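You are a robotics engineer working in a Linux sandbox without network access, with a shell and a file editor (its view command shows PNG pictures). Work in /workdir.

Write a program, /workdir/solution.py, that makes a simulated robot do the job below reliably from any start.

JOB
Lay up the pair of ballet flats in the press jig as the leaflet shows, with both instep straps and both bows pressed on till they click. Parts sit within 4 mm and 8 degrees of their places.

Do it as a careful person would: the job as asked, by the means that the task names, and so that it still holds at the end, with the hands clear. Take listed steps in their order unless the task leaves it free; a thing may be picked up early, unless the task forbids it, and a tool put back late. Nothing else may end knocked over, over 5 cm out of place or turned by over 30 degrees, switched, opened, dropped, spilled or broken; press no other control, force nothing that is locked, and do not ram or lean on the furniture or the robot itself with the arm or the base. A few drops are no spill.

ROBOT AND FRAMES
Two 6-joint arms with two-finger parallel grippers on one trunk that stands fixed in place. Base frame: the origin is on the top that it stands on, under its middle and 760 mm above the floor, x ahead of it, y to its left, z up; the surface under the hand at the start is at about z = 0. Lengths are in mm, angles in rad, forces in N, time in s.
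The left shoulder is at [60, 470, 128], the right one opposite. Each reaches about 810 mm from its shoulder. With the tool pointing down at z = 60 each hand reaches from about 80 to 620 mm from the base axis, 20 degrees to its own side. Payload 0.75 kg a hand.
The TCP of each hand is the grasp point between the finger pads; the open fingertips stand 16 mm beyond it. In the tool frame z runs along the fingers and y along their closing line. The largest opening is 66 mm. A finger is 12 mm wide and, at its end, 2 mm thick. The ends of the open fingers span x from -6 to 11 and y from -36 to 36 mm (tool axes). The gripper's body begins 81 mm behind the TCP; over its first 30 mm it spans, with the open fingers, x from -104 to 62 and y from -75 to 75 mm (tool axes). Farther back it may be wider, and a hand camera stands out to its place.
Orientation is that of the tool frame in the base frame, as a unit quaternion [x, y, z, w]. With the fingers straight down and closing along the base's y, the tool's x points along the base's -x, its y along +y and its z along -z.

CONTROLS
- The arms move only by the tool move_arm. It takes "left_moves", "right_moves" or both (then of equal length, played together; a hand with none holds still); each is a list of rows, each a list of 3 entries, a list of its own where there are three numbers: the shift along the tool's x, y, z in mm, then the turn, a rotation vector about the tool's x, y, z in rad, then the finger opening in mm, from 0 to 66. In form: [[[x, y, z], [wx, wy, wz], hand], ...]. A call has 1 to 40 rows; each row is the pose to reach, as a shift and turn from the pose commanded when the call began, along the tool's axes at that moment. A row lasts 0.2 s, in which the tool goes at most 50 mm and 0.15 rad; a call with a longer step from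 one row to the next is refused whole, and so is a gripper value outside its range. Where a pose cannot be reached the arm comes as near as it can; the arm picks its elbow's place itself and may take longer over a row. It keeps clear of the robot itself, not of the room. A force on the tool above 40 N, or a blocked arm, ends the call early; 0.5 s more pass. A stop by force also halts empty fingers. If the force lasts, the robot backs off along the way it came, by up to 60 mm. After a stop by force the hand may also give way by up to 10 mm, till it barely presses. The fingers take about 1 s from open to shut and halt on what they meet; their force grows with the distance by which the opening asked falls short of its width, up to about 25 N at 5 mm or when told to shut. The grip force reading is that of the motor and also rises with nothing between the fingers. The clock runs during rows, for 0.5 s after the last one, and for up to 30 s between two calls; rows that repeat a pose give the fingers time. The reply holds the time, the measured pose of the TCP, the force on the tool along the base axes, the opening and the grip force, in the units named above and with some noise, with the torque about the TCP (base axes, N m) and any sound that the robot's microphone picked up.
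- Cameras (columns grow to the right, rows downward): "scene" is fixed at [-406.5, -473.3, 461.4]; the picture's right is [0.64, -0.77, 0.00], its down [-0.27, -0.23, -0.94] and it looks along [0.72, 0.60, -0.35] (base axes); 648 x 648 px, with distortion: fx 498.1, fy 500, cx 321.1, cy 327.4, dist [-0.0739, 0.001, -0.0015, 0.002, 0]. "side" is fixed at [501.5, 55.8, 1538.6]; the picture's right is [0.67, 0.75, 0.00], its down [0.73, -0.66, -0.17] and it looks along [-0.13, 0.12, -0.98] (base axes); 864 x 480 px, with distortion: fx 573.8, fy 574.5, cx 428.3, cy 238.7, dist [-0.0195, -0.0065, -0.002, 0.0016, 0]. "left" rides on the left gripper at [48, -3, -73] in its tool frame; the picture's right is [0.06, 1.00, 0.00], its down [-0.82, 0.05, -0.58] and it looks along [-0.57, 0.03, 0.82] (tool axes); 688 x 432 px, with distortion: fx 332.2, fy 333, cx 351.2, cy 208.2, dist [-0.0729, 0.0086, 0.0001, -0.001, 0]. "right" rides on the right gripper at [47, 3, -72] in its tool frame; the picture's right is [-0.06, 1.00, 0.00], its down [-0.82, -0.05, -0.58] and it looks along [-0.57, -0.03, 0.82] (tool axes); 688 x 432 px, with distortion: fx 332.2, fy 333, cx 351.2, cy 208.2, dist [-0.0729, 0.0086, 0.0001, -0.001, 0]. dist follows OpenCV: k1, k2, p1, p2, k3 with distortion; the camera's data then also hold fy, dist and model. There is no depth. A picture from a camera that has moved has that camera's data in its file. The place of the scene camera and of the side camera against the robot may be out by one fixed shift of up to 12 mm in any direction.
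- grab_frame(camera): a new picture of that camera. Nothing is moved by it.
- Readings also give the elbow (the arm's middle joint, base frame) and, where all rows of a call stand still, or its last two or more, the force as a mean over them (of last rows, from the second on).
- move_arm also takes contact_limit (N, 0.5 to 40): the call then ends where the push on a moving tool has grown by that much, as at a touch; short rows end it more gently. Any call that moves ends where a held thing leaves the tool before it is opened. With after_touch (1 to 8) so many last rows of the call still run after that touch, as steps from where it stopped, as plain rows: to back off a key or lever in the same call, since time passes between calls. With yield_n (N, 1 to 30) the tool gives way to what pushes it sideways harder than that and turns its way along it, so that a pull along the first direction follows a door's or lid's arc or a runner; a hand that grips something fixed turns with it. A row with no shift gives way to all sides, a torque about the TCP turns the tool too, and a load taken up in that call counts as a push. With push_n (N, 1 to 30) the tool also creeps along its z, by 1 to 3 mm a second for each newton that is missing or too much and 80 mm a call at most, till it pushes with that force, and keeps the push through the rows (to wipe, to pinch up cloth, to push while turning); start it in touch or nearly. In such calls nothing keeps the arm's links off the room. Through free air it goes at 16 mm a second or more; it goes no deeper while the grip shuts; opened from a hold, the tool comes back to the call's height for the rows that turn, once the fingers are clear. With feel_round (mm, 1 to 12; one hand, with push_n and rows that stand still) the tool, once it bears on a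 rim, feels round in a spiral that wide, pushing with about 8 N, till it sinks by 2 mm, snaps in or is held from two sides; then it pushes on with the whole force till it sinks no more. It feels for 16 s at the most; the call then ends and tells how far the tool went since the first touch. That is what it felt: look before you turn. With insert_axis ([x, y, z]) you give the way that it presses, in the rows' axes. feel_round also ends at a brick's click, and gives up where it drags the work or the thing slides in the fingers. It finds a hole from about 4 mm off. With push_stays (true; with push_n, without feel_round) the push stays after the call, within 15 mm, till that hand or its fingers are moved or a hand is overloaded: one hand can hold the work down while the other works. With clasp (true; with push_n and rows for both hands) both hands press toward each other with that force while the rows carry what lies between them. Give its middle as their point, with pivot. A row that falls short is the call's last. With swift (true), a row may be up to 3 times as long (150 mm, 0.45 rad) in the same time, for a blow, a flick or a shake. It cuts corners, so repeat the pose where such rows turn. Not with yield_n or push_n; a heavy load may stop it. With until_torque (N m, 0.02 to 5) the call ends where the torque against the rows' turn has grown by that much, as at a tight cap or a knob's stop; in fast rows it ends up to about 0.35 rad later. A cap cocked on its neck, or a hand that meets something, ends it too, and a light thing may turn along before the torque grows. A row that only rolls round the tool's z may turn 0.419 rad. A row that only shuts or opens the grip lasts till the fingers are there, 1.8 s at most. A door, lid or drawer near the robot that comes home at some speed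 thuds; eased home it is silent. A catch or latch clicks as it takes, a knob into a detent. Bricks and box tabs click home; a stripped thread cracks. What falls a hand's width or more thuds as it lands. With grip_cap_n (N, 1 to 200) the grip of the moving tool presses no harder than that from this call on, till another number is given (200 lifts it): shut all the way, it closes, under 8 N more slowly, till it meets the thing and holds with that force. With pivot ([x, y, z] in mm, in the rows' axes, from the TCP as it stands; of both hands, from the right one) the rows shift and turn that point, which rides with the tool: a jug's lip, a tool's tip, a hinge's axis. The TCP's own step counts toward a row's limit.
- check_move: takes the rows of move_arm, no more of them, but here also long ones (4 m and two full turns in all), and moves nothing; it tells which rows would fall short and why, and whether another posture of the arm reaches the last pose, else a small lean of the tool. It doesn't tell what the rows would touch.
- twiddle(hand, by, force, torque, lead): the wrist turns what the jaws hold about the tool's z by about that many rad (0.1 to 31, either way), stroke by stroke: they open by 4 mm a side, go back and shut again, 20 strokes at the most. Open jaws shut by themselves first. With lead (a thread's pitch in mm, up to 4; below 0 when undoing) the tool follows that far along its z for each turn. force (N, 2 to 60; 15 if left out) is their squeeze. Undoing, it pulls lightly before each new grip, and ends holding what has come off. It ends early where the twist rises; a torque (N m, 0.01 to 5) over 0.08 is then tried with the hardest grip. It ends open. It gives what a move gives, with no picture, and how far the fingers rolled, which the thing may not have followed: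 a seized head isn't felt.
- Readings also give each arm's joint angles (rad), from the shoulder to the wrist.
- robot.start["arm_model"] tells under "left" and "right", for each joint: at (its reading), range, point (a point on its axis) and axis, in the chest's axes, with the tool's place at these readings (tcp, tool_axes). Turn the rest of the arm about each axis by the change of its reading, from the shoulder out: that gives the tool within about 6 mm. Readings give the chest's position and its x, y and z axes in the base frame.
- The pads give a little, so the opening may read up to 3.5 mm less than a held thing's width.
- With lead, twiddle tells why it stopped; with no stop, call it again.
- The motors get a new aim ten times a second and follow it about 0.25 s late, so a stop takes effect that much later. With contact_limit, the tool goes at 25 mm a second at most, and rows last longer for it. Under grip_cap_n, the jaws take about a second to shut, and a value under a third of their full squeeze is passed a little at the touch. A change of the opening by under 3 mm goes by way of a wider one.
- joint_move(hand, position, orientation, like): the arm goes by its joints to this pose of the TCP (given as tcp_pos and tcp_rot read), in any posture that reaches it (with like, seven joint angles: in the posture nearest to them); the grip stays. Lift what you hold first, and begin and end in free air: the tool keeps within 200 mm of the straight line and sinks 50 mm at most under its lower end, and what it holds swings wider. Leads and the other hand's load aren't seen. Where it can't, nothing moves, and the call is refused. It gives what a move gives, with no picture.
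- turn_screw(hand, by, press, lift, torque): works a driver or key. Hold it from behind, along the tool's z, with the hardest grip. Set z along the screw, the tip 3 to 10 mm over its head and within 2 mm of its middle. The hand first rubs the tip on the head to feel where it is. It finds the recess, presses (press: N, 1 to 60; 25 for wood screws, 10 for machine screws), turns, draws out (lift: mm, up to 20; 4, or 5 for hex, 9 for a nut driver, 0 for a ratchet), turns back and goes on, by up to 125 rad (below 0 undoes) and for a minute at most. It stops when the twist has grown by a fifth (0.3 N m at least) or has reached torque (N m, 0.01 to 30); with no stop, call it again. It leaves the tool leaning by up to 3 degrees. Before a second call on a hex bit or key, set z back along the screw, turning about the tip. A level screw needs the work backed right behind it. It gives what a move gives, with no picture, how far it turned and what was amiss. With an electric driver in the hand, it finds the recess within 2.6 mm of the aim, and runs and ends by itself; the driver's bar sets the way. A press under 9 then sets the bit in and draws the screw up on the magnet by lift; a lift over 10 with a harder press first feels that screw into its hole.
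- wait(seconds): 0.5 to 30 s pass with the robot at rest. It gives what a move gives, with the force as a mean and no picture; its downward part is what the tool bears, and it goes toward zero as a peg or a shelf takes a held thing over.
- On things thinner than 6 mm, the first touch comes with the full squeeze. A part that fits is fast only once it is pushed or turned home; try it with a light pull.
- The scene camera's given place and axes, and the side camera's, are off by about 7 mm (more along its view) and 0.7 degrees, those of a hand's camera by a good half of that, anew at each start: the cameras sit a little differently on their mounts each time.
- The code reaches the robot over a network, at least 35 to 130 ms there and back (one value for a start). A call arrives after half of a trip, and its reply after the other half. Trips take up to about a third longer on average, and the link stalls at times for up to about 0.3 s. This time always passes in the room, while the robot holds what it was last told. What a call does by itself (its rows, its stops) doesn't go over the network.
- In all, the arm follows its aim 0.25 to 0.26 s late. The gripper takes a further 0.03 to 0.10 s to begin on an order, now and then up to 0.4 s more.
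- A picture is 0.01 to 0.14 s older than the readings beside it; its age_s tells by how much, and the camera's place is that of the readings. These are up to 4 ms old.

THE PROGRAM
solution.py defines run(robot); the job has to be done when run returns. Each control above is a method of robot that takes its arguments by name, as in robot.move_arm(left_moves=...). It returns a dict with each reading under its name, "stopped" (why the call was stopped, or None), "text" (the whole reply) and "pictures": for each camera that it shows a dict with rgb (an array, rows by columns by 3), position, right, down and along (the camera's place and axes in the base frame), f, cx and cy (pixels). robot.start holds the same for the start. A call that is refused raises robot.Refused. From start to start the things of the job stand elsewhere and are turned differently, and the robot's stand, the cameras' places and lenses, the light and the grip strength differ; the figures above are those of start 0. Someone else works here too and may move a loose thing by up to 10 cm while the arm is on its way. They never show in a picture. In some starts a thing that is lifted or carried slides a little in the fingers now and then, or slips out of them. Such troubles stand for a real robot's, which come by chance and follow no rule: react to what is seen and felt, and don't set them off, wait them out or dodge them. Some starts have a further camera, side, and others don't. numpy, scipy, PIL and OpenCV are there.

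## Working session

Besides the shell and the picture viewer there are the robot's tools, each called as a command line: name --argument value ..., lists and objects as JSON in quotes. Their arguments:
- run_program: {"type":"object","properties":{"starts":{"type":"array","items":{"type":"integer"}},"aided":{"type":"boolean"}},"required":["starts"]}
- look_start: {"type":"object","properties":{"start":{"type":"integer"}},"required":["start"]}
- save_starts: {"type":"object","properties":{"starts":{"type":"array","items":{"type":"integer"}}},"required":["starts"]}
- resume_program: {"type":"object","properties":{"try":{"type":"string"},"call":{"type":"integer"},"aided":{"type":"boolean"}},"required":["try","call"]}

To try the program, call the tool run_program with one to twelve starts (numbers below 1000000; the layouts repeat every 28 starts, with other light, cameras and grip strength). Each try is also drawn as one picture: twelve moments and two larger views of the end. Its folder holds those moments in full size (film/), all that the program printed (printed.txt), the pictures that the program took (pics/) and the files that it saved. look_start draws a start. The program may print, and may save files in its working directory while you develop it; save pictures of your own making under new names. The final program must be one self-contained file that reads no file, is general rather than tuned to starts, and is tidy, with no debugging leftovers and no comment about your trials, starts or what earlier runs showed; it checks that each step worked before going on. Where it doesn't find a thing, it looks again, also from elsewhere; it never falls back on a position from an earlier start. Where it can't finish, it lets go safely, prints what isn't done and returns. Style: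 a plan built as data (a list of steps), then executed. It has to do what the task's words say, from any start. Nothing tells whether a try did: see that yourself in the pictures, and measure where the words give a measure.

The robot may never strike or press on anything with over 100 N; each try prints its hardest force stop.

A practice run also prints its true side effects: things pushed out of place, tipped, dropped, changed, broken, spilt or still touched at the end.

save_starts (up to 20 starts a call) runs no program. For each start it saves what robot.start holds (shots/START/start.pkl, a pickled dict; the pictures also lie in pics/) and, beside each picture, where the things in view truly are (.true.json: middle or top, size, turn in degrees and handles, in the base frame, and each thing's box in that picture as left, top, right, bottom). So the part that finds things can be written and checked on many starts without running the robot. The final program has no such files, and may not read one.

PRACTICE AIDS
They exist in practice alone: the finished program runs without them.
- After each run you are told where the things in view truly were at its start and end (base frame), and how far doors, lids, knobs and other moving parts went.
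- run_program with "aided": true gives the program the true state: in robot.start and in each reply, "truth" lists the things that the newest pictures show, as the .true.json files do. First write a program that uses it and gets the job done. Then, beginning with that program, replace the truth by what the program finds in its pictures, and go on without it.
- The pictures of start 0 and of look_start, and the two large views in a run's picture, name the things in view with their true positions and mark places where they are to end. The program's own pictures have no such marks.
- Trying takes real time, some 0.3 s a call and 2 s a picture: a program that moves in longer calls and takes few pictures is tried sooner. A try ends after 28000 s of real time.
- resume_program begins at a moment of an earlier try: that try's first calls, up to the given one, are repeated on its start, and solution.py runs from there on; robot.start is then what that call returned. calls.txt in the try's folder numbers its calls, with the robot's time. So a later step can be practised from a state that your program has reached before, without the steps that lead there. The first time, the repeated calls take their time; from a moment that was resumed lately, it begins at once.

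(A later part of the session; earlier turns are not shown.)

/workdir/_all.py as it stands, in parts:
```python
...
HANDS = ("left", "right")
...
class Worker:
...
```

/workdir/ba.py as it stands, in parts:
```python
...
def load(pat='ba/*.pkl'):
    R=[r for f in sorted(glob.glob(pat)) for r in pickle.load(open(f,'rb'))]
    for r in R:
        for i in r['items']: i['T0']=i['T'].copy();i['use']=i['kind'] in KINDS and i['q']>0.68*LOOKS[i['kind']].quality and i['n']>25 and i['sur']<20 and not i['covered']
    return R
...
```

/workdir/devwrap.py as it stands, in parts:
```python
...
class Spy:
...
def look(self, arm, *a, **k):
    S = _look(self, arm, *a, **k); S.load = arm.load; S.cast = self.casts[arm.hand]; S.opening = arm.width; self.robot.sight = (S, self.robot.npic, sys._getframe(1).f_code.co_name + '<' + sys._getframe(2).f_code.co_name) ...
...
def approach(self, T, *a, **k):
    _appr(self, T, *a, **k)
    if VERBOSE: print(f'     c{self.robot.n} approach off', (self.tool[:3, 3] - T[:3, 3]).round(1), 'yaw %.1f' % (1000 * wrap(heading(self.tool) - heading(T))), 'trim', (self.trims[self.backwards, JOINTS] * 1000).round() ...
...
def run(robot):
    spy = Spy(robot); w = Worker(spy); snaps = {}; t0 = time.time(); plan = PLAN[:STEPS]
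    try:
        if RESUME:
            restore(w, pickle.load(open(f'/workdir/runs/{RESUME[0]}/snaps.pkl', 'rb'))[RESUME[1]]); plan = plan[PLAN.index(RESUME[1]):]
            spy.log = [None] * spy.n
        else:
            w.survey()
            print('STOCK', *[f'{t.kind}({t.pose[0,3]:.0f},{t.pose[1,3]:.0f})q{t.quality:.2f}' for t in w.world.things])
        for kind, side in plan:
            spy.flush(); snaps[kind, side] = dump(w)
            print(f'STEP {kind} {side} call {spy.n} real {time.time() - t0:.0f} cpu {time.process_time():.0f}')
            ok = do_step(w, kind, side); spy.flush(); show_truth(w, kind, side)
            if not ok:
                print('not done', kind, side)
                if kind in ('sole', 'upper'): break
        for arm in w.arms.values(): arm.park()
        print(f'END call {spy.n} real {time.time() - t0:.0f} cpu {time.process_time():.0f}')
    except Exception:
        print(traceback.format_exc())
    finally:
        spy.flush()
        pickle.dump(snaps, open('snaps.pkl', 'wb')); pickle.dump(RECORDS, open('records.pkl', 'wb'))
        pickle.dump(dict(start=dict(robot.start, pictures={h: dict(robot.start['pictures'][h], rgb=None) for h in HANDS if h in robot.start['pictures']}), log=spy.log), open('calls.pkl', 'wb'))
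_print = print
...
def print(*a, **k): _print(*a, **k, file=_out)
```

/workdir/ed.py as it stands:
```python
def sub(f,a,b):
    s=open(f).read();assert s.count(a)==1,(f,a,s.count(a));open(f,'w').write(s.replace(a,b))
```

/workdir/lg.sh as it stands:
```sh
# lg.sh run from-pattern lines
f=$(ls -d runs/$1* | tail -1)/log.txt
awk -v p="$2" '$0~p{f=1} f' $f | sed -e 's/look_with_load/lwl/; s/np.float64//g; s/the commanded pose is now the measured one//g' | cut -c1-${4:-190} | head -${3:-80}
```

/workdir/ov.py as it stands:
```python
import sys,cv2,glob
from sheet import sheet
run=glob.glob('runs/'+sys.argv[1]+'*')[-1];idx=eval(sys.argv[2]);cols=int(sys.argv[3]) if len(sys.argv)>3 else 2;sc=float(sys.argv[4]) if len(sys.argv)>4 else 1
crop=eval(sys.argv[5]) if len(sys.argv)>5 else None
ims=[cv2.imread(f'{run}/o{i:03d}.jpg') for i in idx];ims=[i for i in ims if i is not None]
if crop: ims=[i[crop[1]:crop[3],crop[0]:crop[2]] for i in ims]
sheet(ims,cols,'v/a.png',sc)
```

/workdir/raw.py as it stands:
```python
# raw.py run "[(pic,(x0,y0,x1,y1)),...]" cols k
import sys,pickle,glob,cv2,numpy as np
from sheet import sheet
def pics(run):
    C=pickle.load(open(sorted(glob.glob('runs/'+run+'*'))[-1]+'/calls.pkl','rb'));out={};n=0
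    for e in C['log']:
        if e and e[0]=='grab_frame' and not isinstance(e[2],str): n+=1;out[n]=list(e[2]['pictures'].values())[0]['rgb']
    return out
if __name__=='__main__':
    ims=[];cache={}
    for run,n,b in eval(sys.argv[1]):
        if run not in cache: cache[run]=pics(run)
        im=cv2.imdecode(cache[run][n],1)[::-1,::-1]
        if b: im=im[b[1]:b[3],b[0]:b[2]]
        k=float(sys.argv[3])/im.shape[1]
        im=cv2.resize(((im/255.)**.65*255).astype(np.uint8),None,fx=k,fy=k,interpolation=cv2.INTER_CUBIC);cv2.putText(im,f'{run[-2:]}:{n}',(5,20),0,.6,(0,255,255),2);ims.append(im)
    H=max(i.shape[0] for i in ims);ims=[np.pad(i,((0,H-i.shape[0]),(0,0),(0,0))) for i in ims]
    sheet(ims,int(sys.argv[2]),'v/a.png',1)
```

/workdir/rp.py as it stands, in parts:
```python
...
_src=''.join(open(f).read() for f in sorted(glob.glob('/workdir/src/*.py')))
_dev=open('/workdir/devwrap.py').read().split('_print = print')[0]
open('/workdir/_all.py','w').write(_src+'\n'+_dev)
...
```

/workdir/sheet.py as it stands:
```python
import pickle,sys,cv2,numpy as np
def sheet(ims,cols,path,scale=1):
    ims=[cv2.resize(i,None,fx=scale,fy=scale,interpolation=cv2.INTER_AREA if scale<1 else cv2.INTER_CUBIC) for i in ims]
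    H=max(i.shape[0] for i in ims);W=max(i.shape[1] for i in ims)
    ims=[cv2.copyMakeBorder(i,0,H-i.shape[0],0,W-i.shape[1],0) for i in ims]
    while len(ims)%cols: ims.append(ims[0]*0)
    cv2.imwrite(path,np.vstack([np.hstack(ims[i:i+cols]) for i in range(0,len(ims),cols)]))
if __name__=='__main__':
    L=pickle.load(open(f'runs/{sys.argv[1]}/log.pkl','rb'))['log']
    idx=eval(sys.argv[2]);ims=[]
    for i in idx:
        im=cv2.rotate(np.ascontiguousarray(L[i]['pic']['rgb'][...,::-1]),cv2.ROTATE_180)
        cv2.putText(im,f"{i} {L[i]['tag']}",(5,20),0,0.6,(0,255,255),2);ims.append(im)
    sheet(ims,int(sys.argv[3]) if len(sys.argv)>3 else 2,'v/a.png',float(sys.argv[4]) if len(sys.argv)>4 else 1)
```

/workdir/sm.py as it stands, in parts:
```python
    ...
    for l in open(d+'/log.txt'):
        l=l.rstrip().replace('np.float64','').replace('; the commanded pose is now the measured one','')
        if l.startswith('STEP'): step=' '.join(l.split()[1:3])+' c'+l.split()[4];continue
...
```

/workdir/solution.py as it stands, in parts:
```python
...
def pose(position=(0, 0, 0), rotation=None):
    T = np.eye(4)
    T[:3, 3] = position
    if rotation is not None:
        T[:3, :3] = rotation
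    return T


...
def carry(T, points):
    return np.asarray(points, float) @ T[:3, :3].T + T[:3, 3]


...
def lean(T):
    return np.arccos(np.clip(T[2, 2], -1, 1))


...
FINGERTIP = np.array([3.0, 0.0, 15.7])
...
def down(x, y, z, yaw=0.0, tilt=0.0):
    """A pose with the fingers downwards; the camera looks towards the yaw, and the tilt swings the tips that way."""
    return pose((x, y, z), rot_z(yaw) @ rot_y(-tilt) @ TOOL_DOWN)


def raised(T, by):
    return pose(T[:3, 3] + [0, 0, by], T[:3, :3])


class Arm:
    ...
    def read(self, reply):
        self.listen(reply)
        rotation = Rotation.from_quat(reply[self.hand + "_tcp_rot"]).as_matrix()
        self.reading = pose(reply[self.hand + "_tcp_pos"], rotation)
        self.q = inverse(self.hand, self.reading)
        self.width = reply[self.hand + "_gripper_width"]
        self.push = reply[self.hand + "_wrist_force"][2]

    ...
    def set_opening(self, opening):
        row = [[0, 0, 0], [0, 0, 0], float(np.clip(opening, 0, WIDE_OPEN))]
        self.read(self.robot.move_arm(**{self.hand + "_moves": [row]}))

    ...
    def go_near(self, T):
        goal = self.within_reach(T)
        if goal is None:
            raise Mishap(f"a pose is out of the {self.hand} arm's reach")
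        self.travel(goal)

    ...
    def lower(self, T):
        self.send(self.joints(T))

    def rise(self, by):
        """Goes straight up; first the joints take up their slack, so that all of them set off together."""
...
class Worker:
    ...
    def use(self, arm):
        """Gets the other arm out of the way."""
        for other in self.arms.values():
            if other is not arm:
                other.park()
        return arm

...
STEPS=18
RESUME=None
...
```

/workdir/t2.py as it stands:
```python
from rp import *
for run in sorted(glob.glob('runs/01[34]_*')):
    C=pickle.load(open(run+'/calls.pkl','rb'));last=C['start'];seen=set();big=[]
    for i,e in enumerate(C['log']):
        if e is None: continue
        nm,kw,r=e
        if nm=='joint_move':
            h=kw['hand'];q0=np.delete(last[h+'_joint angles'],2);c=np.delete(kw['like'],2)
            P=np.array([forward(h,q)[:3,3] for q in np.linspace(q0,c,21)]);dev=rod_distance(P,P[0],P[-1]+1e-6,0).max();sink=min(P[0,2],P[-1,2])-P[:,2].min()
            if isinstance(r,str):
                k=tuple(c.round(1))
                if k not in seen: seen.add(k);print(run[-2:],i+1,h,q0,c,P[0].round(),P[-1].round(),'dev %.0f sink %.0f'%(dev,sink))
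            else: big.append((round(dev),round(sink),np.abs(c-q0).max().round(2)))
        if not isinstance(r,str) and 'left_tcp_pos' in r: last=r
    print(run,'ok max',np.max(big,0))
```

View /workdir/start0/pics/000_scene.png

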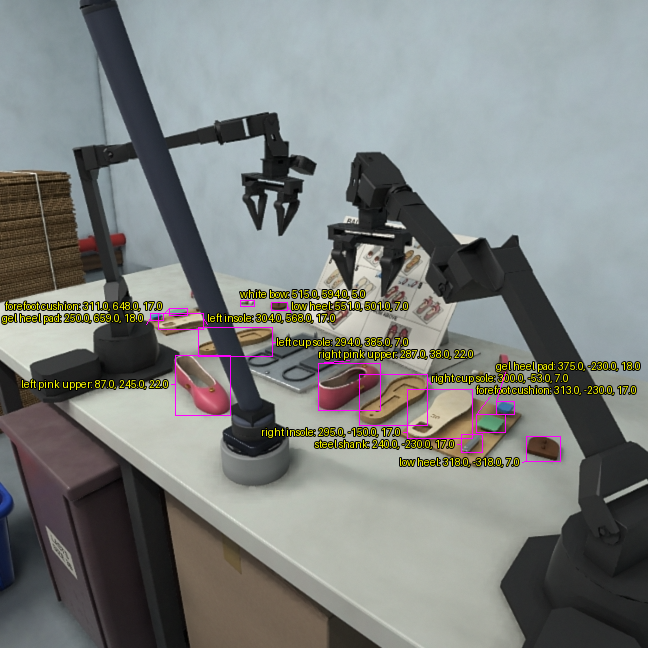

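```bash
cd /workdir; ./lg.sh 014_start45 "STEP strap 1" 60 210; python3 t2.py 2>&1 | grep -v "ok max" | cut -c1-200
```

```text
STEP strap 1 call 562 real 629 cpu 37
   pic116 c565 inspect<pick strap:0.94/114/2/2
     c568 approach off [-0.5  0.6 -1.4] yaw 3.8 trim [ 0  0  3 -1 -3  1] F3
   pic117 c569 pick<relay strap:0.89/129/1/1
     c570 open 24 -> 23.5 moved [ 1.4 -0.  -0. ] F1
     c571 l lower  tip [575.7 341.2  28.3] off [ 0.7 -0.5  2.4] dq [  1   1 -11  -2   9   2] F4 w23.5
     c572 l lower  tip [575.6 341.5  25.8] off [ 0.6 -0.2  2.4] dq [ 1  0 -9 -2  9  1] F3 w23.5
     c573 open 0 -> 11.2 moved [-0.5 -0.6 -0.6] F5
     c575 l rise   tip [574.9 341.6  64.7] off [-0.2  0.7 -0.5] dq [-1  2 -2 -2  4  3] F-6 w11.2
   pic118 c577 lwl<bring_near tray:0.97/86/0/0 strap*:0.97/86/6/6
     c580 approach off [1.4 0.3 0.4] yaw 2.4 trim [-2  1 -1  2 -2 -1] F2
   pic119 c581 lwl<line_up strap*:0.91/86/4/4
     c584 approach off [ 0.2 -0.9 -0.2] yaw -1.4 trim [ 0  1 -1  3 -2  0] F3
     c587 approach off [-0.5  0.6  0.2] yaw -2.6 trim [ 2  0  0 -1 -2  1] F3
     c590 approach off [ 0.4 -1.  -0.7] yaw 0.0 trim [ 2  1  1  2 -4  0] F2
     c593 approach off [-0.1  0.9  0.6] yaw 2.7 trim [-1  1  0  2 -2 -1] F4
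   !! 595 joint_move ['stopped (left hand): the held thing left the tool; ']
strap: a move was stopped (stopped (left hand): the held thing left the tool; )
   LOST strap [276. 540.  56.]
     c598 l rise   tip [269.5 540.5  75.9] off [ 0.3  0.2 -1.2] dq [ 1  6 -1 -1 -1 -3] F-5 w0.0
     c599 open 66 -> 66.1 moved [ 0.7 -0.5  1.4] F-5
   pic120 c601 find<find tray:0.97/129/2/2
   pic121 c603 find<find tray:0.94/76/2/2
   pic122 c605 find<find tray:0.96/25/0/0
   pic123 c607 find<find tray:0.91/77/7/7
   pic124 c609 find<find tray:0.98/191/1/1 bow:0.70/50/0/0
   REFUSED 610 joint_move it found no way there; nothing moved
   pic125 c612 find<find jig:0.82/126/2/2 upper:0.76/234/2/2 tray:0.94/145/4/4 gel:0.84/34/1/1 upper:0.81/70/1/1
   pic126 c614 find<find jig:0.90/128/2/2 upper:0.77/319/3/3 upper:0.86/217/1/1 tray:0.91/76/1/1 gel:0.69/35/1/1
   pic127 c616 find<find upper:0.73/266/7/7 strap:0.00/0/0/0
   pic128 c618 find<find 
   pic129 c620 find<find 
   pic130 c622 find<find 
   pic131 c624 find<find 
   pic132 c626 find<find 
   pic133 c628 find<find 
   pic134 c630 find<find 
   pic135 c632 find<find tray:0.92/32/0/0 bow:0.85/41/1/1
   pic136 c634 find<find tray:0.96/124/1/1 bow:0.70/54/0/0
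   pic137 c636 find<find tray:0.97/143/1/1
   pic138 c638 find<find jig:0.82/80/1/1 upper:0.77/161/2/2 upper:0.76/124/2/2 tray:0.95/57/0/0 gel:0.00/0/0/0
   pic139 c640 find<find gel:0.00/0/0/0
   REFUSED 642 joint_move it found no way there; nothing moved
   pic140 c644 find<find jig:0.82/109/4/4 tray:0.92/134/0/0 upper:0.74/203/1/1 upper:0.77/86/1/1 gel:0.85/35/1/1
   pic141 c646 find<find jig:0.88/120/4/4 upper:0.77/272/5/5 upper:0.80/207/4/4 tray:0.96/80/1/1 gel:0.66/60/0/0
   pic142 c648 find<find upper:0.73/262/2/2 upper:0.71/91/6/6 bow:0.87/94/1/1 strap:0.91/33/0/0
   pic143 c650 find<find strap:0.93/84/0/0 bow:0.84/65/1/1
   pic144 c652 find<find bow:0.73/79/0/0 strap:0.87/82/1/1
   pic145 c654 find<find 
   pic146 c656 find<find 
   pic147 c658 find<find 
   pic148 c660 find<find 
   pic149 c662 find<find 
   pic150 c664 find<find tray:0.95/58/1/1
   pic151 c666 find<find tray:0.93/123/1/1 bow:0.82/46/0/0
   pic152 c668 find<find tray:0.89/105/1/1 strap:0.90/70/0/0
   pic153 c670 find<find jig:0.73/85/1/1 upper:0.76/160/2/2 upper:0.74/124/1/1 gel:0.00/0/0/0 tray:1.00/50/0/0
   pic154 c672 find<find gel:0.00/0/0/0
   SEARCH strap 35 views: TRUE [271.0, 561.0, 6.0] 93.0 tilt 90
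   pic155 c675 inspect<pick strap:0.93/196/1/1
32 663 left [ 1.1   0.7   0.73  0.02  1.78 -0.04] [ 1.74  0.42  1.13  0.01  1.65 -0.04] [295.   4. 165.] [-19.  12. 182.] dev 29 sink 0
32 695 right [-0.02 -0.48  1.8   0.02  1.87  0.03] [1.74 0.39 1.17 0.03 1.62 0.04] [ 257. -470.  298.] [-21. -16. 184.] dev 153 sink 0
32 716 left [ 1.03  0.55  0.99  0.02  1.69 -0.04] [ 1.73  0.44  1.11  0.01  1.66 -0.05] [309.  47. 165.] [-18.   9. 182.] dev 30 sink 0
42 54 left [ 1.43 -0.51  2.65 -0.01  0.96 -1.99] [ 1.41 -0.44  2.69 -0.04  0.85 -1.97] [ 86. 305.  58.] [ 92. 305.  36.] dev 0 sink 0
44 246 right [-0.02 -0.5   1.79  0.05  1.78  0.02] [ 0.02 -0.61  2.58  0.08  1.38  0.13] [ 270. -465.  303.] [ 173. -453.   97.] dev 16 sink 0
45 610 left [ 0.02 -0.52  2.25  0.02  1.44 -0.07] [ 1.73  0.38  1.17  0.03  1.6  -0.04] [252. 462. 172.] [-19.  11. 190.] dev 150 sink 0
45 642 right [ 0.06 -0.49  1.79 -0.04  1.83  0.08] [ 1.76  0.45  1.07 -0.03  1.61  0.03] [ 263. -466.  302.] [-23.   9. 189.] dev 159 sink 0
45 1005 left [-0.02 -0.49  1.78  0.02  1.85 -0.06] [ 1.73  0.39  1.15  0.03  1.6  -0.04] [260. 471. 305.] [-21.   7. 191.] dev 157 sink 0
```

```bash
cd /workdir; ls runs | tr '\n' ' '; echo; grep -H -E "left the tool|LOST|closed to" runs/*/log.txt | sed -e 's/runs.//; s/.log.txt//; s/the commanded pose is now the measured one//' | grep -v "a move was stopped" | cut -c1-170; for r in runs/*/log.txt; do echo -n "$(basename $(dirname $r)):$(grep -c '^STEP' $r) "; done
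```

```text
003_start0 004_start0 005_start27 006_start27 007_start26 007_start27 008_start18 008_start23 008_start25 008_start26 009_start28 009_start29 009_start30 009_start31 009_start32 009_start33 009_start34 009_start35 009_start36 009_start37 010_start28 010_start34 011_start32 011_start34 011_start37 012_start32 012_start35 013_start29 013_start30 013_start31 013_start32 014_start38 014_start39 014_start40 014_start41 014_start42 014_start43 014_start44 014_start45 
010_start28:heel: the fingers closed to 4 mm on the heel
010_start28:heel: the fingers closed to 4 mm on the heel
010_start34:   !! 111 joint_move stopped (right hand): the held thing left the tool;  ['stopped (right hand): the held thing left the tool; the commanded pose is now the 
011_start32:cushion: the fingers closed to 2 mm on the cushion
011_start32:cushion: the fingers closed to 0 mm on the cushion
011_start34:   !! 66 joint_move stopped (left hand): the held thing left the tool;  ['stopped (left hand): the held thing left the tool; the commanded pose is now the mea
011_start37:heel: the fingers closed to 0 mm on the heel
011_start37:   !! 136 joint_move stopped (left hand): the held thing left the tool;  ['stopped (left hand): the held thing left the tool; the commanded pose is now the me
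012_start32:   !! 280 joint_move stopped (left hand): the held thing left the tool;  ['stopped (left hand): the held thing left the tool; the commanded pose is now the me
012_start35:   !! 283 joint_move stopped (left hand): the held thing left the tool;  ['stopped (left hand): the held thing left the tool; the commanded pose is now the me
012_start35:   !! 402 joint_move stopped (right hand): the held thing left the tool;  ['stopped (right hand): the held thing left the tool; the commanded pose is now the 
012_start35:   !! 443 joint_move stopped (right hand): the held thing left the tool;  ['stopped (right hand): the held thing left the tool; the commanded pose is now the 
013_start31:heel: the fingers closed to 0 mm on the heel
013_start31:sole: the fingers closed to 0 mm on the sole
014_start38:   LOST sole [222. 317.   0.]
014_start38:   !! 163 joint_move ['heard: thud', 'stopped (right hand): the held thing left the tool; ']
014_start38:   LOST sole [268.  -4. 109.]
014_start40:   LOST sole [  14. -300.    0.]
014_start45:   !! 344 joint_move ['stopped (left hand): the held thing left the tool; ']
014_start45:   LOST insole [273. 347.  70.]
014_start45:upper: the fingers closed to 48 mm on the upper
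014_start45:   !! 595 joint_move ['stopped (left hand): the held thing left the tool; ']
014_start45:   LOST strap [276. 540.  56.]
010_start28:1 010_start34:2 011_start32:7 011_start34:2 011_start37:1 012_start32:0 012_start35:0 013_start29:18 013_start30:13 013_start31:4 013_start32:18 014_start38:18 014_start39:18 014_start40:4 014_start41:18 014_start42:3 014_start43:18 014_start44:10 014_start45:18 
```

```bash
cd /workdir; ./lg.sh 014_start40 "STEP sole -1" 42 200; python3 ov.py 014_start40 "[42,43,44,45]" 2 0.9
```

```text
STEP sole -1 call 178 real 249 cpu 25
   pic43 c181 inspect<pick sole:0.80/153/3/3
     c184 approach off [-0.   1.   0.8] yaw 4.2 trim [-1 -1  0  1 -1 -4] F3
   LOST sole [  14. -300.    0.]
sole: the sole is not where it was
   pic44 c185 pick<lay sole:0.09/190/1/1
     c187 r rise   tip [  13.5 -273.1   61.4] off [ 0.4 -0.2  0.2] dq [ 1 -4  2 -3 -1  2] F-6 w66.0
   pic45 c189 find<find upper:0.69/171/1/1 tray:0.92/48/0/0 insole:0.97/58/0/0 upper:0.80/58/0/0 strap:0.95/40/0/0
   pic46 c191 find<find jig:0.73/110/1/1 insole:0.97/219/1/1 tray:0.94/86/0/0 sole:0.74/76/1/1 heel:0.86/35/1/1
   pic47 c193 find<find upper:0.80/81/3/3 strap:0.94/46/1/1 tray:0.00/0/0/0
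   pic48 c195 find<find strap:0.90/74/0/0
   SEARCH sole 4 views: [ -57.4 -356.5   -0. ] yaw -97 lean 0 q0.77 TRUE [319.0, 52.0, 25.0] 0.0 tilt 0 [7.0, -305.0, 7.0] 269.0 tilt 0 [-60.0, -357.0, 7.0] 263.0 tilt 0
   pic49 c197 inspect<pick sole:0.71/155/2/2
     c200 approach off [-0.4 -0.3 -0.1] yaw 3.9 trim [ 2  0  0 -2 -1 -1] F4
   pic50 c201 pick<lay sole:0.84/193/3/3
     c202 open 62 -> 62.9 moved [-1.1 -0.4 -0.1] F3
     c205 approach off [-0.4 -0.3  0.5] yaw -0.6 trim [ 3 -1 -1 -1  1  0] F3
     c206 r lower  tip [ -56.  -331.4    4.3] off [-0.2  0.2  0.2] dq [ 0  0 -1  0  1 11] F3 w62.9
     c207 open 0 -> 50.0 moved [ 0.  -0.2 -0.5] F6
     c209 r rise   tip [ -56.2 -329.8   44.3] off [-0.2  1.7  0.4] dq [-3  2 -3 -2 -2 13] F-8 w50.1
sole: the sole does not show in the fingers
   pic51 c213 lwl<bring_near jig:0.45/51/0/0 upper:0.78/107/6/6 sole:0.84/89/1/1 heel:0.00/0/0/0 sole*:0.26/193/4/297
     c216 r rise   tip [269.8 -52.7 112.8] off [ 0.5 -1.3 -0.6] dq [-2  0  3 -1  1 -4] F-5 w50.3
     c221 approach off [-0.2  0.7  0.2] yaw 3.2 trim [-1 -1 -1  2 -1 -7] F5
     c224 approach off [-0.4  0.3  0.3] yaw -8.6 trim [-2 -2 -1  1 -2 -3] F5
     c225 r lower  tip [ -56.4 -330.5    6.6] off [-0.4  1.1  1.8] dq [-1 -3 -6 -1  8  0] F15 w50.1
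     c226 open 61 -> 61.2 moved [ 0.5 -1.1 -1.8] F4
     c228 r rise   tip [ -56.1 -331.2   40.2] off [-0.2  0.4  0.3] dq [ 0  4 -4 -1  4 -6] F-6 w61.2
     c229 open 66 -> 66.1 moved [0.1 0.  0.1] F1
   pic52 c231 inspect<pick sole:0.73/153/1/1
     c234 approach off [-0.1 -0.1  0.1] yaw 0.1 trim [-1 -3  1  1 -3 -1] F4
   pic53 c235 pick<lay sole:0.86/196/6/6
     c236 open 62 -> 61.9 moved [-0.6 -1.2 -1.2] F2
     c237 r lower  tip [ -55.1 -329.8    6.1] off [-0.2  0.1  0.6] dq [-1  0 -3  1  5 -2] F4 w61.9
     c238 open 0 -> 50.0 moved [-0.2 -0.2 -0.6] F5
     c240 r rise   tip [ -56.2 -329.    45.7] off [-0.9  1.   0.2] dq [ 1  2 -2  0 -3 -3] F-8 w50.1
sole: the sole does not show in the fingers
   pic54 c244 lwl<bring_near jig:0.51/57/1/1 heel:0.00/0/0/0 sole:0.83/87/2/2 upper:0.78/107/4/4 sole*:0.21/199/3/65
     c247 r rise   tip [267.  -50.5 110.6] off [ 0.1 -0.8 -1. ] dq [ 0  2  0 -2  4  1] F-6 w50.1
     c252 approach off [-0.   0.7  0.2] yaw 9.6 trim [-1  1 -2 -1  0 -6] F3
     c255 approach off [-0.3  0.2  0.3] yaw -0.9 trim [-2  1 -3  1  0 -9] F5
     c256 r lower  tip [ -55.3 -329.2    7.3] off [-0.   0.7  0.9] dq [-3 -3 -1  0  1  3] F12 w49.6
```

```bash
cd /workdir; cat > t10.py <<'E'
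import pickle,glob,numpy as np,sys
for run in sorted(glob.glob('runs/'+(sys.argv[1] if len(sys.argv)>1 else '01')+'*')):
    try: C=pickle.load(open(run+'/calls.pkl','rb'))
    except Exception as e: continue
    t0=None;holds=[];n=0;path=0;lastp=None
    for i,e in enumerate(C['log']):
        if e is None or isinstance(e[2],str) or e[0]=='grab_frame': continue
        nm,kw,r=e
        if nm=='move_arm':
            k=[k for k in kw if k.endswith('_moves')][0];h=k[:-6];o=kw[k][-1][2]
            if o==0 and r[h+'_gripper_width']>6: t0=r['clock'];w=r[h+'_gripper_width'];n+=1;path=0;lastp=np.array(r[h+'_tcp_pos']);p0=lastp
            elif t0 is not None and o>0: holds.append(r['clock']-t0);t0=None
        if t0 is not None:
            p=np.array(r[h+'_tcp_pos']);path+=np.linalg.norm(p-lastp);lastp=p
            if r[h+'_gripper_width']<w-5 or 'left the tool' in str(r['stopped']):
                print(run[5:],'call',i+1,nm,'lift',n,'w %.0f after %.1fs path %.0f'%(w,r['clock']-t0,path),p0.round(),p.round());t0=None
    print('   ',run[5:],len(holds),'holds, mean %.1f s'%np.mean(holds or [0]))
E
python3 t10.py
```

```text
    010_start28 1 holds, mean 9.7 s
010_start34 call 111 joint_move lift 3 w 45 after 1.1s path 30 [255. -50.  32.] [255. -51.  61.]
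    010_start34 2 holds, mean 9.0 s
    011_start32 6 holds, mean 23.0 s
011_start34 call 66 joint_move lift 1 w 45 after 3.6s path 275 [451. 179.  19.] [277.  51.  84.]
    011_start34 1 holds, mean 12.1 s
011_start37 call 136 joint_move lift 2 w 45 after 1.1s path 24 [ 69. 243.  24.] [ 68. 245.  48.]
    011_start37 1 holds, mean 43.1 s
012_start32 call 280 joint_move lift 10 w 22 after 1.3s path 28 [229. 433.  36.] [227. 434.  64.]
    012_start32 19 holds, mean 6.5 s
012_start35 call 283 joint_move lift 10 w 22 after 3.3s path 53 [256. 464.  35.] [253. 462.  52.]
012_start35 call 402 joint_move lift 15 w 33 after 1.2s path 16 [ 337. -462.   33.] [ 335. -461.   49.]
012_start35 call 443 joint_move lift 17 w 43 after 2.2s path 34 [ 279. -386.   31.] [ 275. -385.   63.]
012_start35 call 507 joint_move lift 20 w 22 after 0.9s path 27 [ 399. -445.   36.] [ 395. -446.   63.]
    012_start35 16 holds, mean 6.4 s
    013_start29 20 holds, mean 20.6 s
    013_start30 14 holds, mean 19.2 s
    013_start31 5 holds, mean 15.2 s
    013_start32 18 holds, mean 22.6 s
014_start38 call 163 joint_move lift 4 w 50 after 4.2s path 200 [ 261. -158.   22.] [271.  -7. 113.]
    014_start38 18 holds, mean 16.3 s
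    014_start39 18 holds, mean 18.0 s
    014_start40 7 holds, mean 24.5 s
    014_start41 18 holds, mean 18.8 s
    014_start42 3 holds, mean 17.0 s
    014_start43 18 holds, mean 20.4 s
    014_start44 9 holds, mean 19.3 s
014_start45 call 343 joint_move lift 9 w 43 after 1.9s path 41 [274. 357.  31.] [274. 357.  71.]
014_start45 call 595 joint_move lift 17 w 11 after 23.4s path 694 [580. 357.  43.] [280. 546.  58.]
    014_start45 18 holds, mean 16.8 s
```

```bash
cd /workdir; cat > t11.py <<'E'
import pickle,glob,sys
run,name=sys.argv[1:3]
C=pickle.load(open(sorted(glob.glob('runs/'+run+'*'))[-1]+'/calls.pkl','rb'));n=0
for e in C['log']:
    if e and e[0]=='grab_frame' and not isinstance(e[2],str):
        n+=1
        for t in e[2].get('truth') or []:
            if name in t['name'] and t.get('tilt',0)>20: print(n,t)
E
python3 t11.py 013_start32 bow | cut -c1-330| head -20; python3 t11.py 014_start45 strap | cut -c1-330 | head -8
```

```text
257 {'name': 'white bow', 'centre': [476.0, -19.0, 5.0], 'size': [38.0, 18.0, 10.0], 'yaw': -4.0, 'tilt': 180, 'foot_top_z': [0.0, 10.0]}
258 {'name': 'white bow', 'centre': [476.0, -19.0, 5.0], 'size': [38.0, 18.0, 10.0], 'yaw': -4.0, 'tilt': 180, 'foot_top_z': [0.0, 10.0]}
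259 {'name': 'white bow', 'centre': [476.0, -19.0, 5.0], 'size': [38.0, 18.0, 10.0], 'yaw': -4.0, 'tilt': 180, 'foot_top_z': [0.0, 10.0]}
260 {'name': 'white bow', 'centre': [476.0, -19.0, 5.0], 'size': [38.0, 18.0, 10.0], 'yaw': -4.0, 'tilt': 180, 'foot_top_z': [0.0, 10.0]}
261 {'name': 'white bow', 'centre': [476.0, -19.0, 5.0], 'size': [38.0, 18.0, 10.0], 'yaw': -4.0, 'tilt': 180, 'foot_top_z': [0.0, 10.0]}
262 {'name': 'white bow', 'centre': [476.0, -19.0, 5.0], 'size': [38.0, 18.0, 10.0], 'yaw': -4.0, 'tilt': 180, 'foot_top_z': [0.0, 10.0]}
263 {'name': 'white bow', 'centre': [476.0, -19.0, 5.0], 'size': [38.0, 18.0, 10.0], 'yaw': -4.0, 'tilt': 180, 'foot_top_z': [0.0, 10.0]}
120 {'name': 'instep strap', 'centre': [271.0, 561.0, 6.0], 'size': [55.0, 12.0, 30.0], 'yaw': 3.0, 'tilt': 90, 'foot_top_z': [0.0, 12.0]}
121 {'name': 'instep strap', 'centre': [271.0, 561.0, 6.0], 'size': [55.0, 12.0, 30.0], 'yaw': 3.0, 'tilt': 90, 'foot_top_z': [0.0, 12.0]}
122 {'name': 'instep strap', 'centre': [271.0, 561.0, 6.0], 'size': [55.0, 12.0, 30.0], 'yaw': 3.0, 'tilt': 90, 'foot_top_z': [0.0, 12.0]}
123 {'name': 'instep strap', 'centre': [271.0, 561.0, 6.0], 'size': [55.0, 12.0, 30.0], 'yaw': 3.0, 'tilt': 90, 'foot_top_z': [0.0, 12.0]}
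124 {'name': 'instep strap', 'centre': [271.0, 561.0, 6.0], 'size': [55.0, 12.0, 30.0], 'yaw': 3.0, 'tilt': 90, 'foot_top_z': [0.0, 12.0]}
125 {'name': 'instep strap', 'centre': [271.0, 561.0, 6.0], 'size': [55.0, 12.0, 30.0], 'yaw': 3.0, 'tilt': 90, 'foot_top_z': [0.0, 12.0]}
126 {'name': 'instep strap', 'centre': [271.0, 561.0, 6.0], 'size': [55.0, 12.0, 30.0], 'yaw': 3.0, 'tilt': 90, 'foot_top_z': [0.0, 12.0]}
127 {'name': 'instep strap', 'centre': [271.0, 561.0, 6.0], 'size': [55.0, 12.0, 30.0], 'yaw': 3.0, 'tilt': 90, 'foot_top_z': [0.0, 12.0]}
```

```bash
cd /workdir; ./lg.sh 013_start32 "STEP bow -1" 200 200 | grep -E "pic|bow|heard" | head -24; python3 raw.py "[('013_start32',257,None),('013_start32',259,None),('013_start32',262,None),('014_start45',120,None),('014_start45',121,None),('014_start45',124,None)]" 2 620
```

```text
STEP bow -1 call 1031 real 1117 cpu 62
   pic258 c1034 inspect<pick bow:0.70/105/1/3
   pic259 c1038 pick<lay bow:0.60/138/2/2
   pic260 c1044 lwl<put upper:0.50/143/1/1 sole:0.55/42/1/1 insole:0.00/0/0/0 upper:0.59/176/19/19 sole:0.64/43/2/2 bow*:0.60/113/6/6
   pic261 c1048 lwl<put insole:0.00/0/0/0 upper:0.70/124/2/2 sole:0.53/49/3/3 sole:0.60/48/14/14 insole:0.00/0/0/0 bow*:0.55/115/1/1
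   pic262 c1053 put<lay upper:0.68/136/0/0 insole:0.00/0/0/0 sole:0.80/53/3/3 sole:0.63/47/11/11 insole:0.00/0/0/0 bow*:0.56/106/2/2
   !! 1054 joint_move None ['heard: snap']
laid bow -1 True ((1.205562775070149), (0.5865338966965206)) [0.88 0.74 0.4  0.01 0.   0.  ]
   pic263 c1065 inspect<lay sole:0.57/62/13/13 upper:0.65/143/8/8 insole:0.00/0/0/0 upper:0.53/123/17/17 sole:0.50/41/1/1 bow:0.71/112/2/2
   TRUE bow [476.0, -19.0, 5.0] yaw -4.0 tilt 180 [0.0, 10.0] est [368.3 -47.   59.1] -179.9 0.9
```

View /workdir/v/a.png

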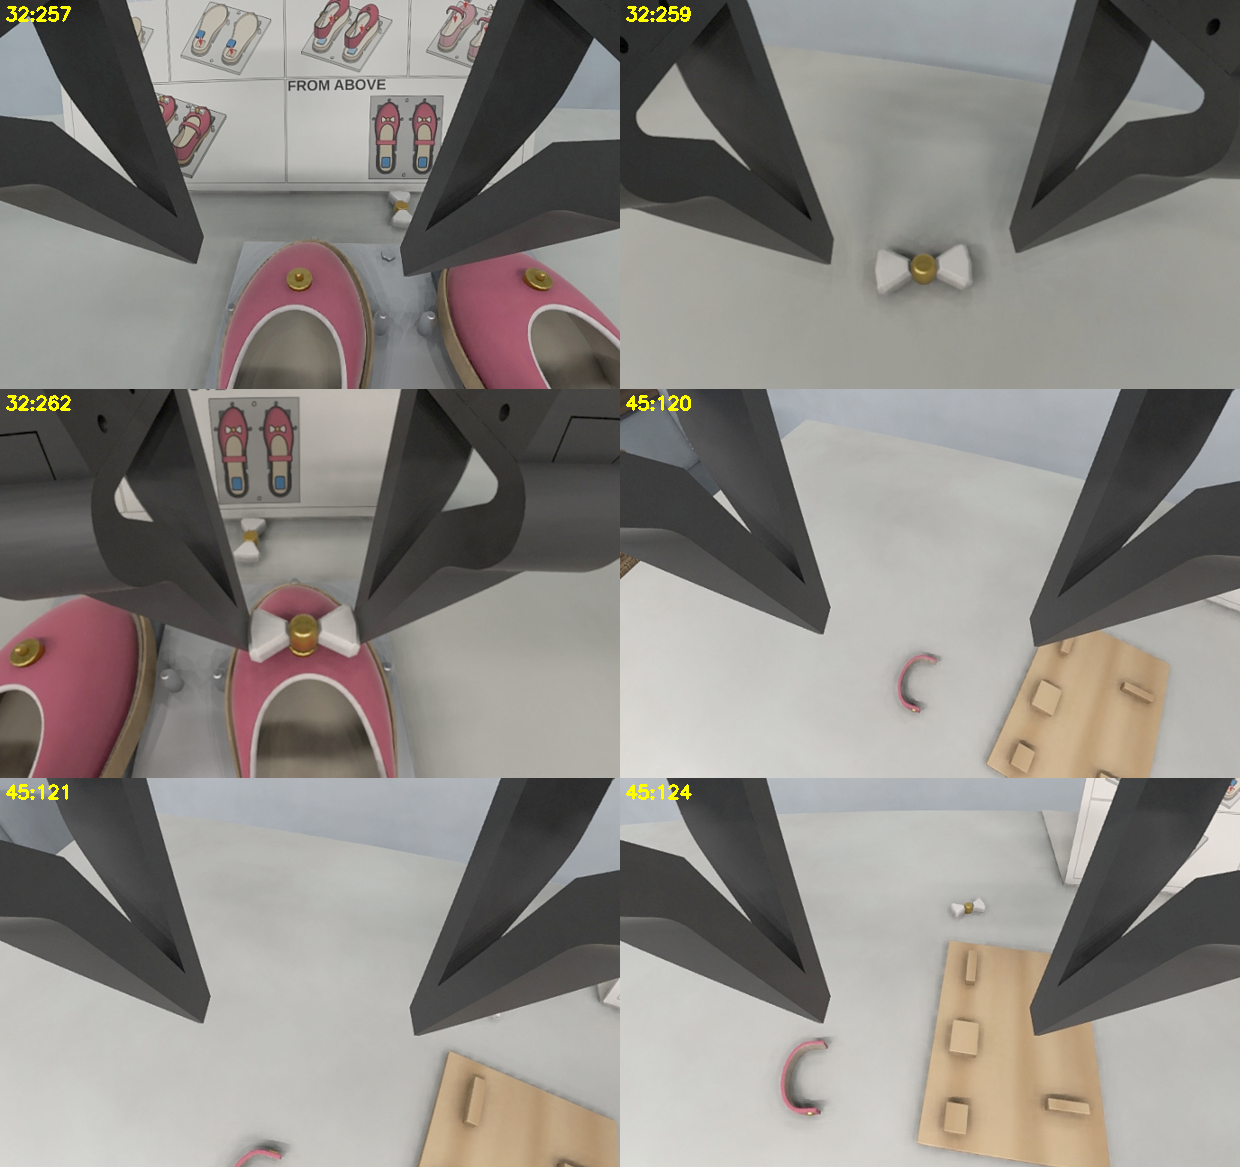

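```bash
cd /workdir; grep -H STOCK runs/014*/log.txt | sed -e 's/q0\.[0-9]*//g; s/q1.00//g; s/runs.014_//; s/.log.txt:STOCK//' | cut -c1-520; python3 - <<'E'
import pickle
C=pickle.load(open('/workdir/runs/014_start41/calls.pkl','rb'))
print([ (i,e[0]) for i,e in enumerate(C['log'][:52])][-6:])
E
grep STEP runs/014_start41/log.txt | cut -d' ' -f2-5 | tr '\n' ';'
```

```text
start38 insole(284,418) upper(313,222) upper(129,91) sole(222,318) sole(281,-163) insole(297,-295) jig(318,51) tray(293,455) tray(303,-332) leaflet(490,52) heel(473,315) heel(430,-111) strap(336,-483) strap(475,554) bow(447,471) bow(458,-364) cushion(318,-375) cushion(284,499) gel(222,505) gel(380,-373) shank(245,-377) shank(358,492)
start39 insole(320,444) sole(301,352) insole(298,-261) upper(312,258) upper(128,56) sole(156,-132) jig(324,99) tray(322,481) tray(307,-298) leaflet(500,89) heel(375,-171) heel(224,653) strap(434,-85) strap(528,372) bow(465,-206) bow(548,454) cushion(307,523) cushion(325,-339) gel(386,-333) gel(245,519) shank(381,528) shank(252,-347)
start40 insole(292,353) upper(344,-202) sole(196,263) sole(11,-300) insole(310,-353) upper(194,166) jig(321,3) tray(297,390) tray(316,-390) leaflet(455,22) heel(464,-514) heel(470,318) strap(326,531) strap(108,-68) bow(481,-307) bow(545,308) cushion(330,-432) cushion(284,433) gel(222,433) gel(393,-431) shank(257,-434) shank(356,433)
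start41 insole(298,452) upper(111,152) sole(303,347) insole(306,-274) upper(283,-84) sole(341,-177) jig(319,96) tray(302,489) tray(310,-312) leaflet(500,93) heel(448,-79) heel(59,302) strap(355,254) strap(319,-428) bow(505,-326) bow(486,523) cushion(322,-355) cushion(287,532) gel(225,530) gel(385,-356) shank(250,-353) shank(363,533)
start42 insole(306,395) upper(315,-170) sole(293,267) jig(318,0) insole(290,-380) upper(217,155) sole(333,-277) tray(313,431) tray(290,-417) leaflet(492,84) heel(100,313) heel(95,15) strap(635,-294) strap(556,384) bow(471,357) bow(550,-309) cushion(302,475) cushion(298,-461) gel(240,478) gel(359,-469) shank(377,472) shank(226,-452)
start43 insole(311,459) upper(272,245) sole(302,354) jig(324,103) insole(315,-277) upper(306,-65) sole(320,-155) tray(312,496) tray(323,-314) leaflet(470,172) heel(92,266) heel(523,-272) strap(463,632) strap(539,-120) bow(465,-360) bow(457,560) cushion(340,-355) cushion(294,537) gel(232,530) gel(402,-350) shank(367,546) shank(267,-362)
start44 insole(255,400) upper(211,-170) sole(290,283) insole(234,-386) upper(159,174) sole(220,-275) jig(264,-2) tray(265,436) tray(236,-424) leaflet(403,-43) heel(387,-328) heel(441,316) strap(459,384) strap(482,-332) bow(372,-397) bow(401,441) cushion(260,480) cushion(245,-468) gel(308,-473) gel(198,490) shank(172,-461) shank(331,469)
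start45 insole(295,347) upper(309,-173) insole(289,-399) upper(138,-35) sole(180,216) sole(257,-270) jig(320,-6) tray(306,383) tray(291,-436) leaflet(481,76) heel(439,-284) heel(261,549) strap(576,344) strap(617,-259) bow(459,409) bow(540,-366) cushion(301,-480) cushion(301,428) gel(239,438) gel(363,-486) shank(228,-474) shank(375,414)
[(46, 'move_arm'), (47, 'grab_frame'), (48, 'move_arm'), (49, 'joint_move'), (50, 'joint_move'), (51, 'grab_frame')]
heel 1 call 49;heel -1 call 83;sole 1 call 113;sole -1 call 140;shank 1 call 191;shank -1 call 217;cushion 1 call 249;cushion -1 call 284;insole 1 call 327;insole -1 call 354;gel 1 call 398;gel -1 call 425;upper 1 call 463;upper -1 call 500;strap 1 call 538;strap -1 call 573;bow 1 call 617;bow -1 call 646;
```

```bash
cd /workdir; mkdir -p old/src4 && cp src/* old/src4/ && cp devwrap.py old/src4/ && cat > mk.py <<'E'
# mk.py final | mk.py STEPS [RESUME] [extra file / settings]
import sys,glob,os
src=''.join(open(f).read() for f in sorted(glob.glob('/workdir/src/*.py')))
if sys.argv[1]=='final': open('/workdir/solution.py','w').write(src)
else:
    res=eval(sys.argv[2]) if len(sys.argv)>2 else None
    extra=''.join((open(a).read() if os.path.exists(a) else a)+'\n' for a in sys.argv[3:])
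    open('/workdir/solution.py','w').write(src+f'\nSTEPS={int(sys.argv[1])}\nRESUME={res!r}\n'+open('/workdir/devwrap.py').read()+'\n'+extra)
E
python3 - <<'E'
from ed import sub
sub('devwrap.py',"        for kind, side in plan:\n","        if 'experiment' in globals(): experiment(w); plan = []\n        for kind, side in plan:\n")
E
cat > x2.py <<'E'
def experiment(w):
    arm = w.use(w.arms['left'])
    for t in (0, -35, -50, -70, -90, 40, 50, 60, 75, 90):
        th = np.radians(t)
        P = down(0, 0, 0, 0, th) @ pose(-FINGERTIP)
        pts = np.array([(78, 0, -80), (65, 0, -61), (-104, 0, -81), (-104, 0, -111), FINGERTIP])
        z0 = -carry(P, pts)[:, 2].min() + 14
        x, y, yaw = (400, 720, 0.6) if t >= 0 else (330, 640, 2.0)
        try:
            arm.set_opening(40)
            T = down(x, y, z0, yaw, th) @ pose(-FINGERTIP)
            arm.go_near(raised(T, 80))
            arm.approach(T)
            free = arm.push
            for k in range(1, 30):
                arm.lower(raised(T, -2 * k))
                tip = carry(arm.tool, FINGERTIP)
                if arm.push > free + 9: break
            print('TILT', t, 'z0', round(z0), 'k', k, 'tip', tip, 'F', free, arm.push, 'lean', np.degrees(np.pi - lean(arm.tool)))
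            w.look(arm); w.robot.robot.grab_frame(camera='scene'); w.robot.n += 1; w.robot.log.append(None)
            arm.rise(60)
        except Mishap as m:
            print('TILT', t, m)
E
python3 mk.py 18 "('014_start41',('heel',1))" x2.py
```

```text
(no output)
```

resume_program --try "014_start41" --call 49 --aided true

```text
start 41: the program crashed; ended at 46 s after 0 calls; force stops 0; side effects: none; picture: runs/015_start41/film.png
truly, at the start (base frame, mm): low heel middle [61.0, 305.0, 7.0], turned 164.0 degrees; left cup sole middle [305.0, 350.0, 7.0], turned -93.0 degrees; steel shank middle [361.0, 538.0, 17.0], turned -88.0 degrees; forefoot cushion middle [288.0, 535.0, 17.0], turned -88.0 degrees; left insole middle [299.0, 455.0, 17.0], turned -88.0 degrees; gel heel pad middle [226.0, 533.0, 18.0], turned -88.0 degrees; left pink upper middle [114.0, 155.0, 22.0], turned -24.0 degrees; low heel middle [452.0, -75.0, 7.0], turned 155.0 degrees; right cup sole middle [345.0, -173.0, 7.0], turned -94.0 degrees; steel shank middle [254.0, -350.0, 17.0], turned -91.0 degrees; forefoot cushion middle [327.0, -351.0, 17.0], turned -91.0 degrees; right insole middle [311.0, -271.0, 17.0], turned -91.0 degrees; gel heel pad middle [389.0, -352.0, 18.0], turned -91.0 degrees; right pink upper middle [287.0, -80.0, 22.0], turned -90.0 degrees; instep strap middle [358.0, 257.0, 15.0], turned 116.0 degrees; white bow middle [488.0, 528.0, 5.0], turned -73.0 degrees
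truly, at the end (base frame, mm): low heel middle [61.0, 305.0, 7.0], turned 164.0 degrees; left cup sole middle [305.0, 350.0, 7.0], turned -93.0 degrees; steel shank middle [361.0, 538.0, 17.0], turned -88.0 degrees; forefoot cushion middle [288.0, 535.0, 17.0], turned -88.0 degrees; left insole middle [299.0, 455.0, 17.0], turned -88.0 degrees; gel heel pad middle [226.0, 533.0, 18.0], turned -88.0 degrees; left pink upper middle [114.0, 155.0, 22.0], turned -24.0 degrees; low heel middle [452.0, -75.0, 7.0], turned 155.0 degrees; right cup sole middle [345.0, -173.0, 7.0], turned -94.0 degrees; steel shank middle [254.0, -350.0, 17.0], turned -91.0 degrees; forefoot cushion middle [327.0, -351.0, 17.0], turned -91.0 degrees; right insole middle [311.0, -271.0, 17.0], turned -91.0 degrees; gel heel pad middle [389.0, -352.0, 18.0], turned -91.0 degrees; right pink upper middle [287.0, -80.0, 22.0], turned -90.0 degrees; instep strap middle [358.0, 257.0, 15.0], turned 116.0 degrees; white bow middle [488.0, 528.0, 5.0], turned -73.0 degrees
Traceback (most recent call last):
  File "solution.py", line 2014, in run
    spy = Spy(robot); w = Worker(spy); snaps = {}; t0 = time.time(); plan = PLAN[:STEPS]
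                          ~~~~~~^^^^^
  File "solution.py", line 1602, in __init__
    self.arms = {hand: Arm(robot, self.world, hand) for hand in HANDS}
                       ~~~^^^^^^^^^^^^^^^^^^^^^^^^^
  File "solution.py", line 1281, in __init__
    self.given_mount = inv(self.reading) @ given_pose(robot.start["pictures"][hand])
                                                      ~~~~~~~~~~~~~~~~~~~~~~~^^^^^^
KeyError: 'left'
```

```bash
cd /workdir; python3 - <<'E'
from ed import sub
sub('devwrap.py',"    spy = Spy(robot); w = Worker(spy); snaps = {}","""    spy = Spy(robot)
    if RESUME: spy.start = pickle.load(open(f'/workdir/runs/{RESUME[0]}/calls.pkl', 'rb'))['start']
    w = Worker(spy); snaps = {}""")
sub('devwrap.py',"start=dict(robot.start, pictures={h: dict(robot.start['pictures'][h], rgb=None) for h in HANDS if h in robot.start['pictures']})","start=dict(spy.start, pictures={h: dict(spy.start['pictures'][h], rgb=None) for h in HANDS})")
E
python3 mk.py 18 "('014_start41',('heel',1))" x2.py
```

```text
(no output)
```

resume_program --try "014_start41" --call 49 --aided true

```text
start 41: the program ran to its end; ended at 135 s after 101 calls; force stops 0; side effects: none; picture: runs/016_start41/film.png
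truly, at the start (base frame, mm): low heel middle [61.0, 305.0, 7.0], turned 164.0 degrees; left cup sole middle [305.0, 350.0, 7.0], turned -93.0 degrees; steel shank middle [361.0, 538.0, 17.0], turned -88.0 degrees; forefoot cushion middle [288.0, 535.0, 17.0], turned -88.0 degrees; left insole middle [299.0, 455.0, 17.0], turned -88.0 degrees; gel heel pad middle [226.0, 533.0, 18.0], turned -88.0 degrees; left pink upper middle [114.0, 155.0, 22.0], turned -24.0 degrees; low heel middle [452.0, -75.0, 7.0], turned 155.0 degrees; right cup sole middle [345.0, -173.0, 7.0], turned -94.0 degrees; steel shank middle [254.0, -350.0, 17.0], turned -91.0 degrees; forefoot cushion middle [327.0, -351.0, 17.0], turned -91.0 degrees; right insole middle [311.0, -271.0, 17.0], turned -91.0 degrees; gel heel pad middle [389.0, -352.0, 18.0], turned -91.0 degrees; right pink upper middle [287.0, -80.0, 22.0], turned -90.0 degrees; instep strap middle [358.0, 257.0, 15.0], turned 116.0 degrees; white bow middle [488.0, 528.0, 5.0], turned -73.0 degrees
truly, at the end (base frame, mm): low heel middle [61.0, 305.0, 7.0], turned 164.0 degrees; left cup sole middle [305.0, 350.0, 7.0], turned -93.0 degrees; steel shank middle [361.0, 538.0, 17.0], turned -88.0 degrees; forefoot cushion middle [288.0, 535.0, 17.0], turned -88.0 degrees; left insole middle [299.0, 455.0, 17.0], turned -88.0 degrees; gel heel pad middle [226.0, 533.0, 18.0], turned -88.0 degrees; left pink upper middle [114.0, 155.0, 22.0], turned -24.0 degrees; low heel middle [452.0, -75.0, 7.0], turned 155.0 degrees; right cup sole middle [345.0, -173.0, 7.0], turned -94.0 degrees; steel shank middle [254.0, -350.0, 17.0], turned -91.0 degrees; forefoot cushion middle [327.0, -351.0, 17.0], turned -91.0 degrees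; right insole middle [311.0, -271.0, 17.0], turned -91.0 degrees; gel heel pad middle [389.0, -352.0, 18.0], turned -91.0 degrees; right pink upper middle [287.0, -80.0, 22.0], turned -90.0 degrees; instep strap middle [358.0, 257.0, 15.0], turned 116.0 degrees; white bow middle [488.0, 528.0, 5.0], turned -73.0 degrees
```

```bash
cd /workdir; grep -v "^     c" runs/016*/log.txt | cut -c1-200; ls runs/016*/pics | head -30
```

```text
TILT 0 z0 14 k 10 tip [400.32 719.27  -1.33] F 2.9 15.3 lean 0.25666068791749885
   pic21 c67 experiment<run 
TILT -35 z0 14 k 7 tip [330.73 640.03   2.63] F 3.1 13.3 lean 35.15365274152474
   pic22 c83 experiment<run 
TILT -50 z0 34 k 15 tip [331.89 640.06   8.33] F 3.1 14.3 lean 49.71239780164927
   pic23 c107 experiment<run cushion:0.86/21/0/0
TILT -70 z0 81 k 12 tip [330.27 638.56  62.61] F 3.4 15.1 lean 69.90701510502922
   pic24 c128 experiment<run tray:0.95/90/3/3 insole:0.93/260/2/2 sole:0.71/78/0/0 cushion:0.97/91/0/0 shank:0.91/81/2/2
TILT -90 z0 121 k 4 tip [330.3  639.12 117.18] F 3.0 13.2 lean 90.4879489976776
   pic25 c141 experiment<run jig:0.83/196/0/0 tray:0.98/83/1/1 sole:0.84/71/1/1 upper:0.76/94/1/1 tray:0.00/0/0/0
TILT 40 a pose is out of the left arm's reach
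TILT 50 a pose is out of the left arm's reach
TILT 60 a pose is out of the left arm's reach
TILT 75 a pose is out of the left arm's reach
TILT 90 a pose is out of the left arm's reach
END call 150 real 72 cpu 1
078_left.json
078_left.png
079_scene.json
079_scene.png
096_left.json
096_left.png
097_scene.json
097_scene.png
123_left.json
123_left.png
124_scene.json
124_scene.png
146_left.json
146_left.png
147_scene.json
147_scene.png
160_left.json
160_left.png
161_scene.json
161_scene.png
```

```bash
cd /workdir; sed -i 's/for t in (0, -35, -50, -70, -90, 40, 50, 60, 75, 90)/for t in (45, 55, 65, 78, 90)/; s/(400, 720, 0.6)/(330, 660, -1.0)/' x2.py; python3 mk.py 18 "('014_start41',('heel',1))" x2.py
```

```text
(no output)
```

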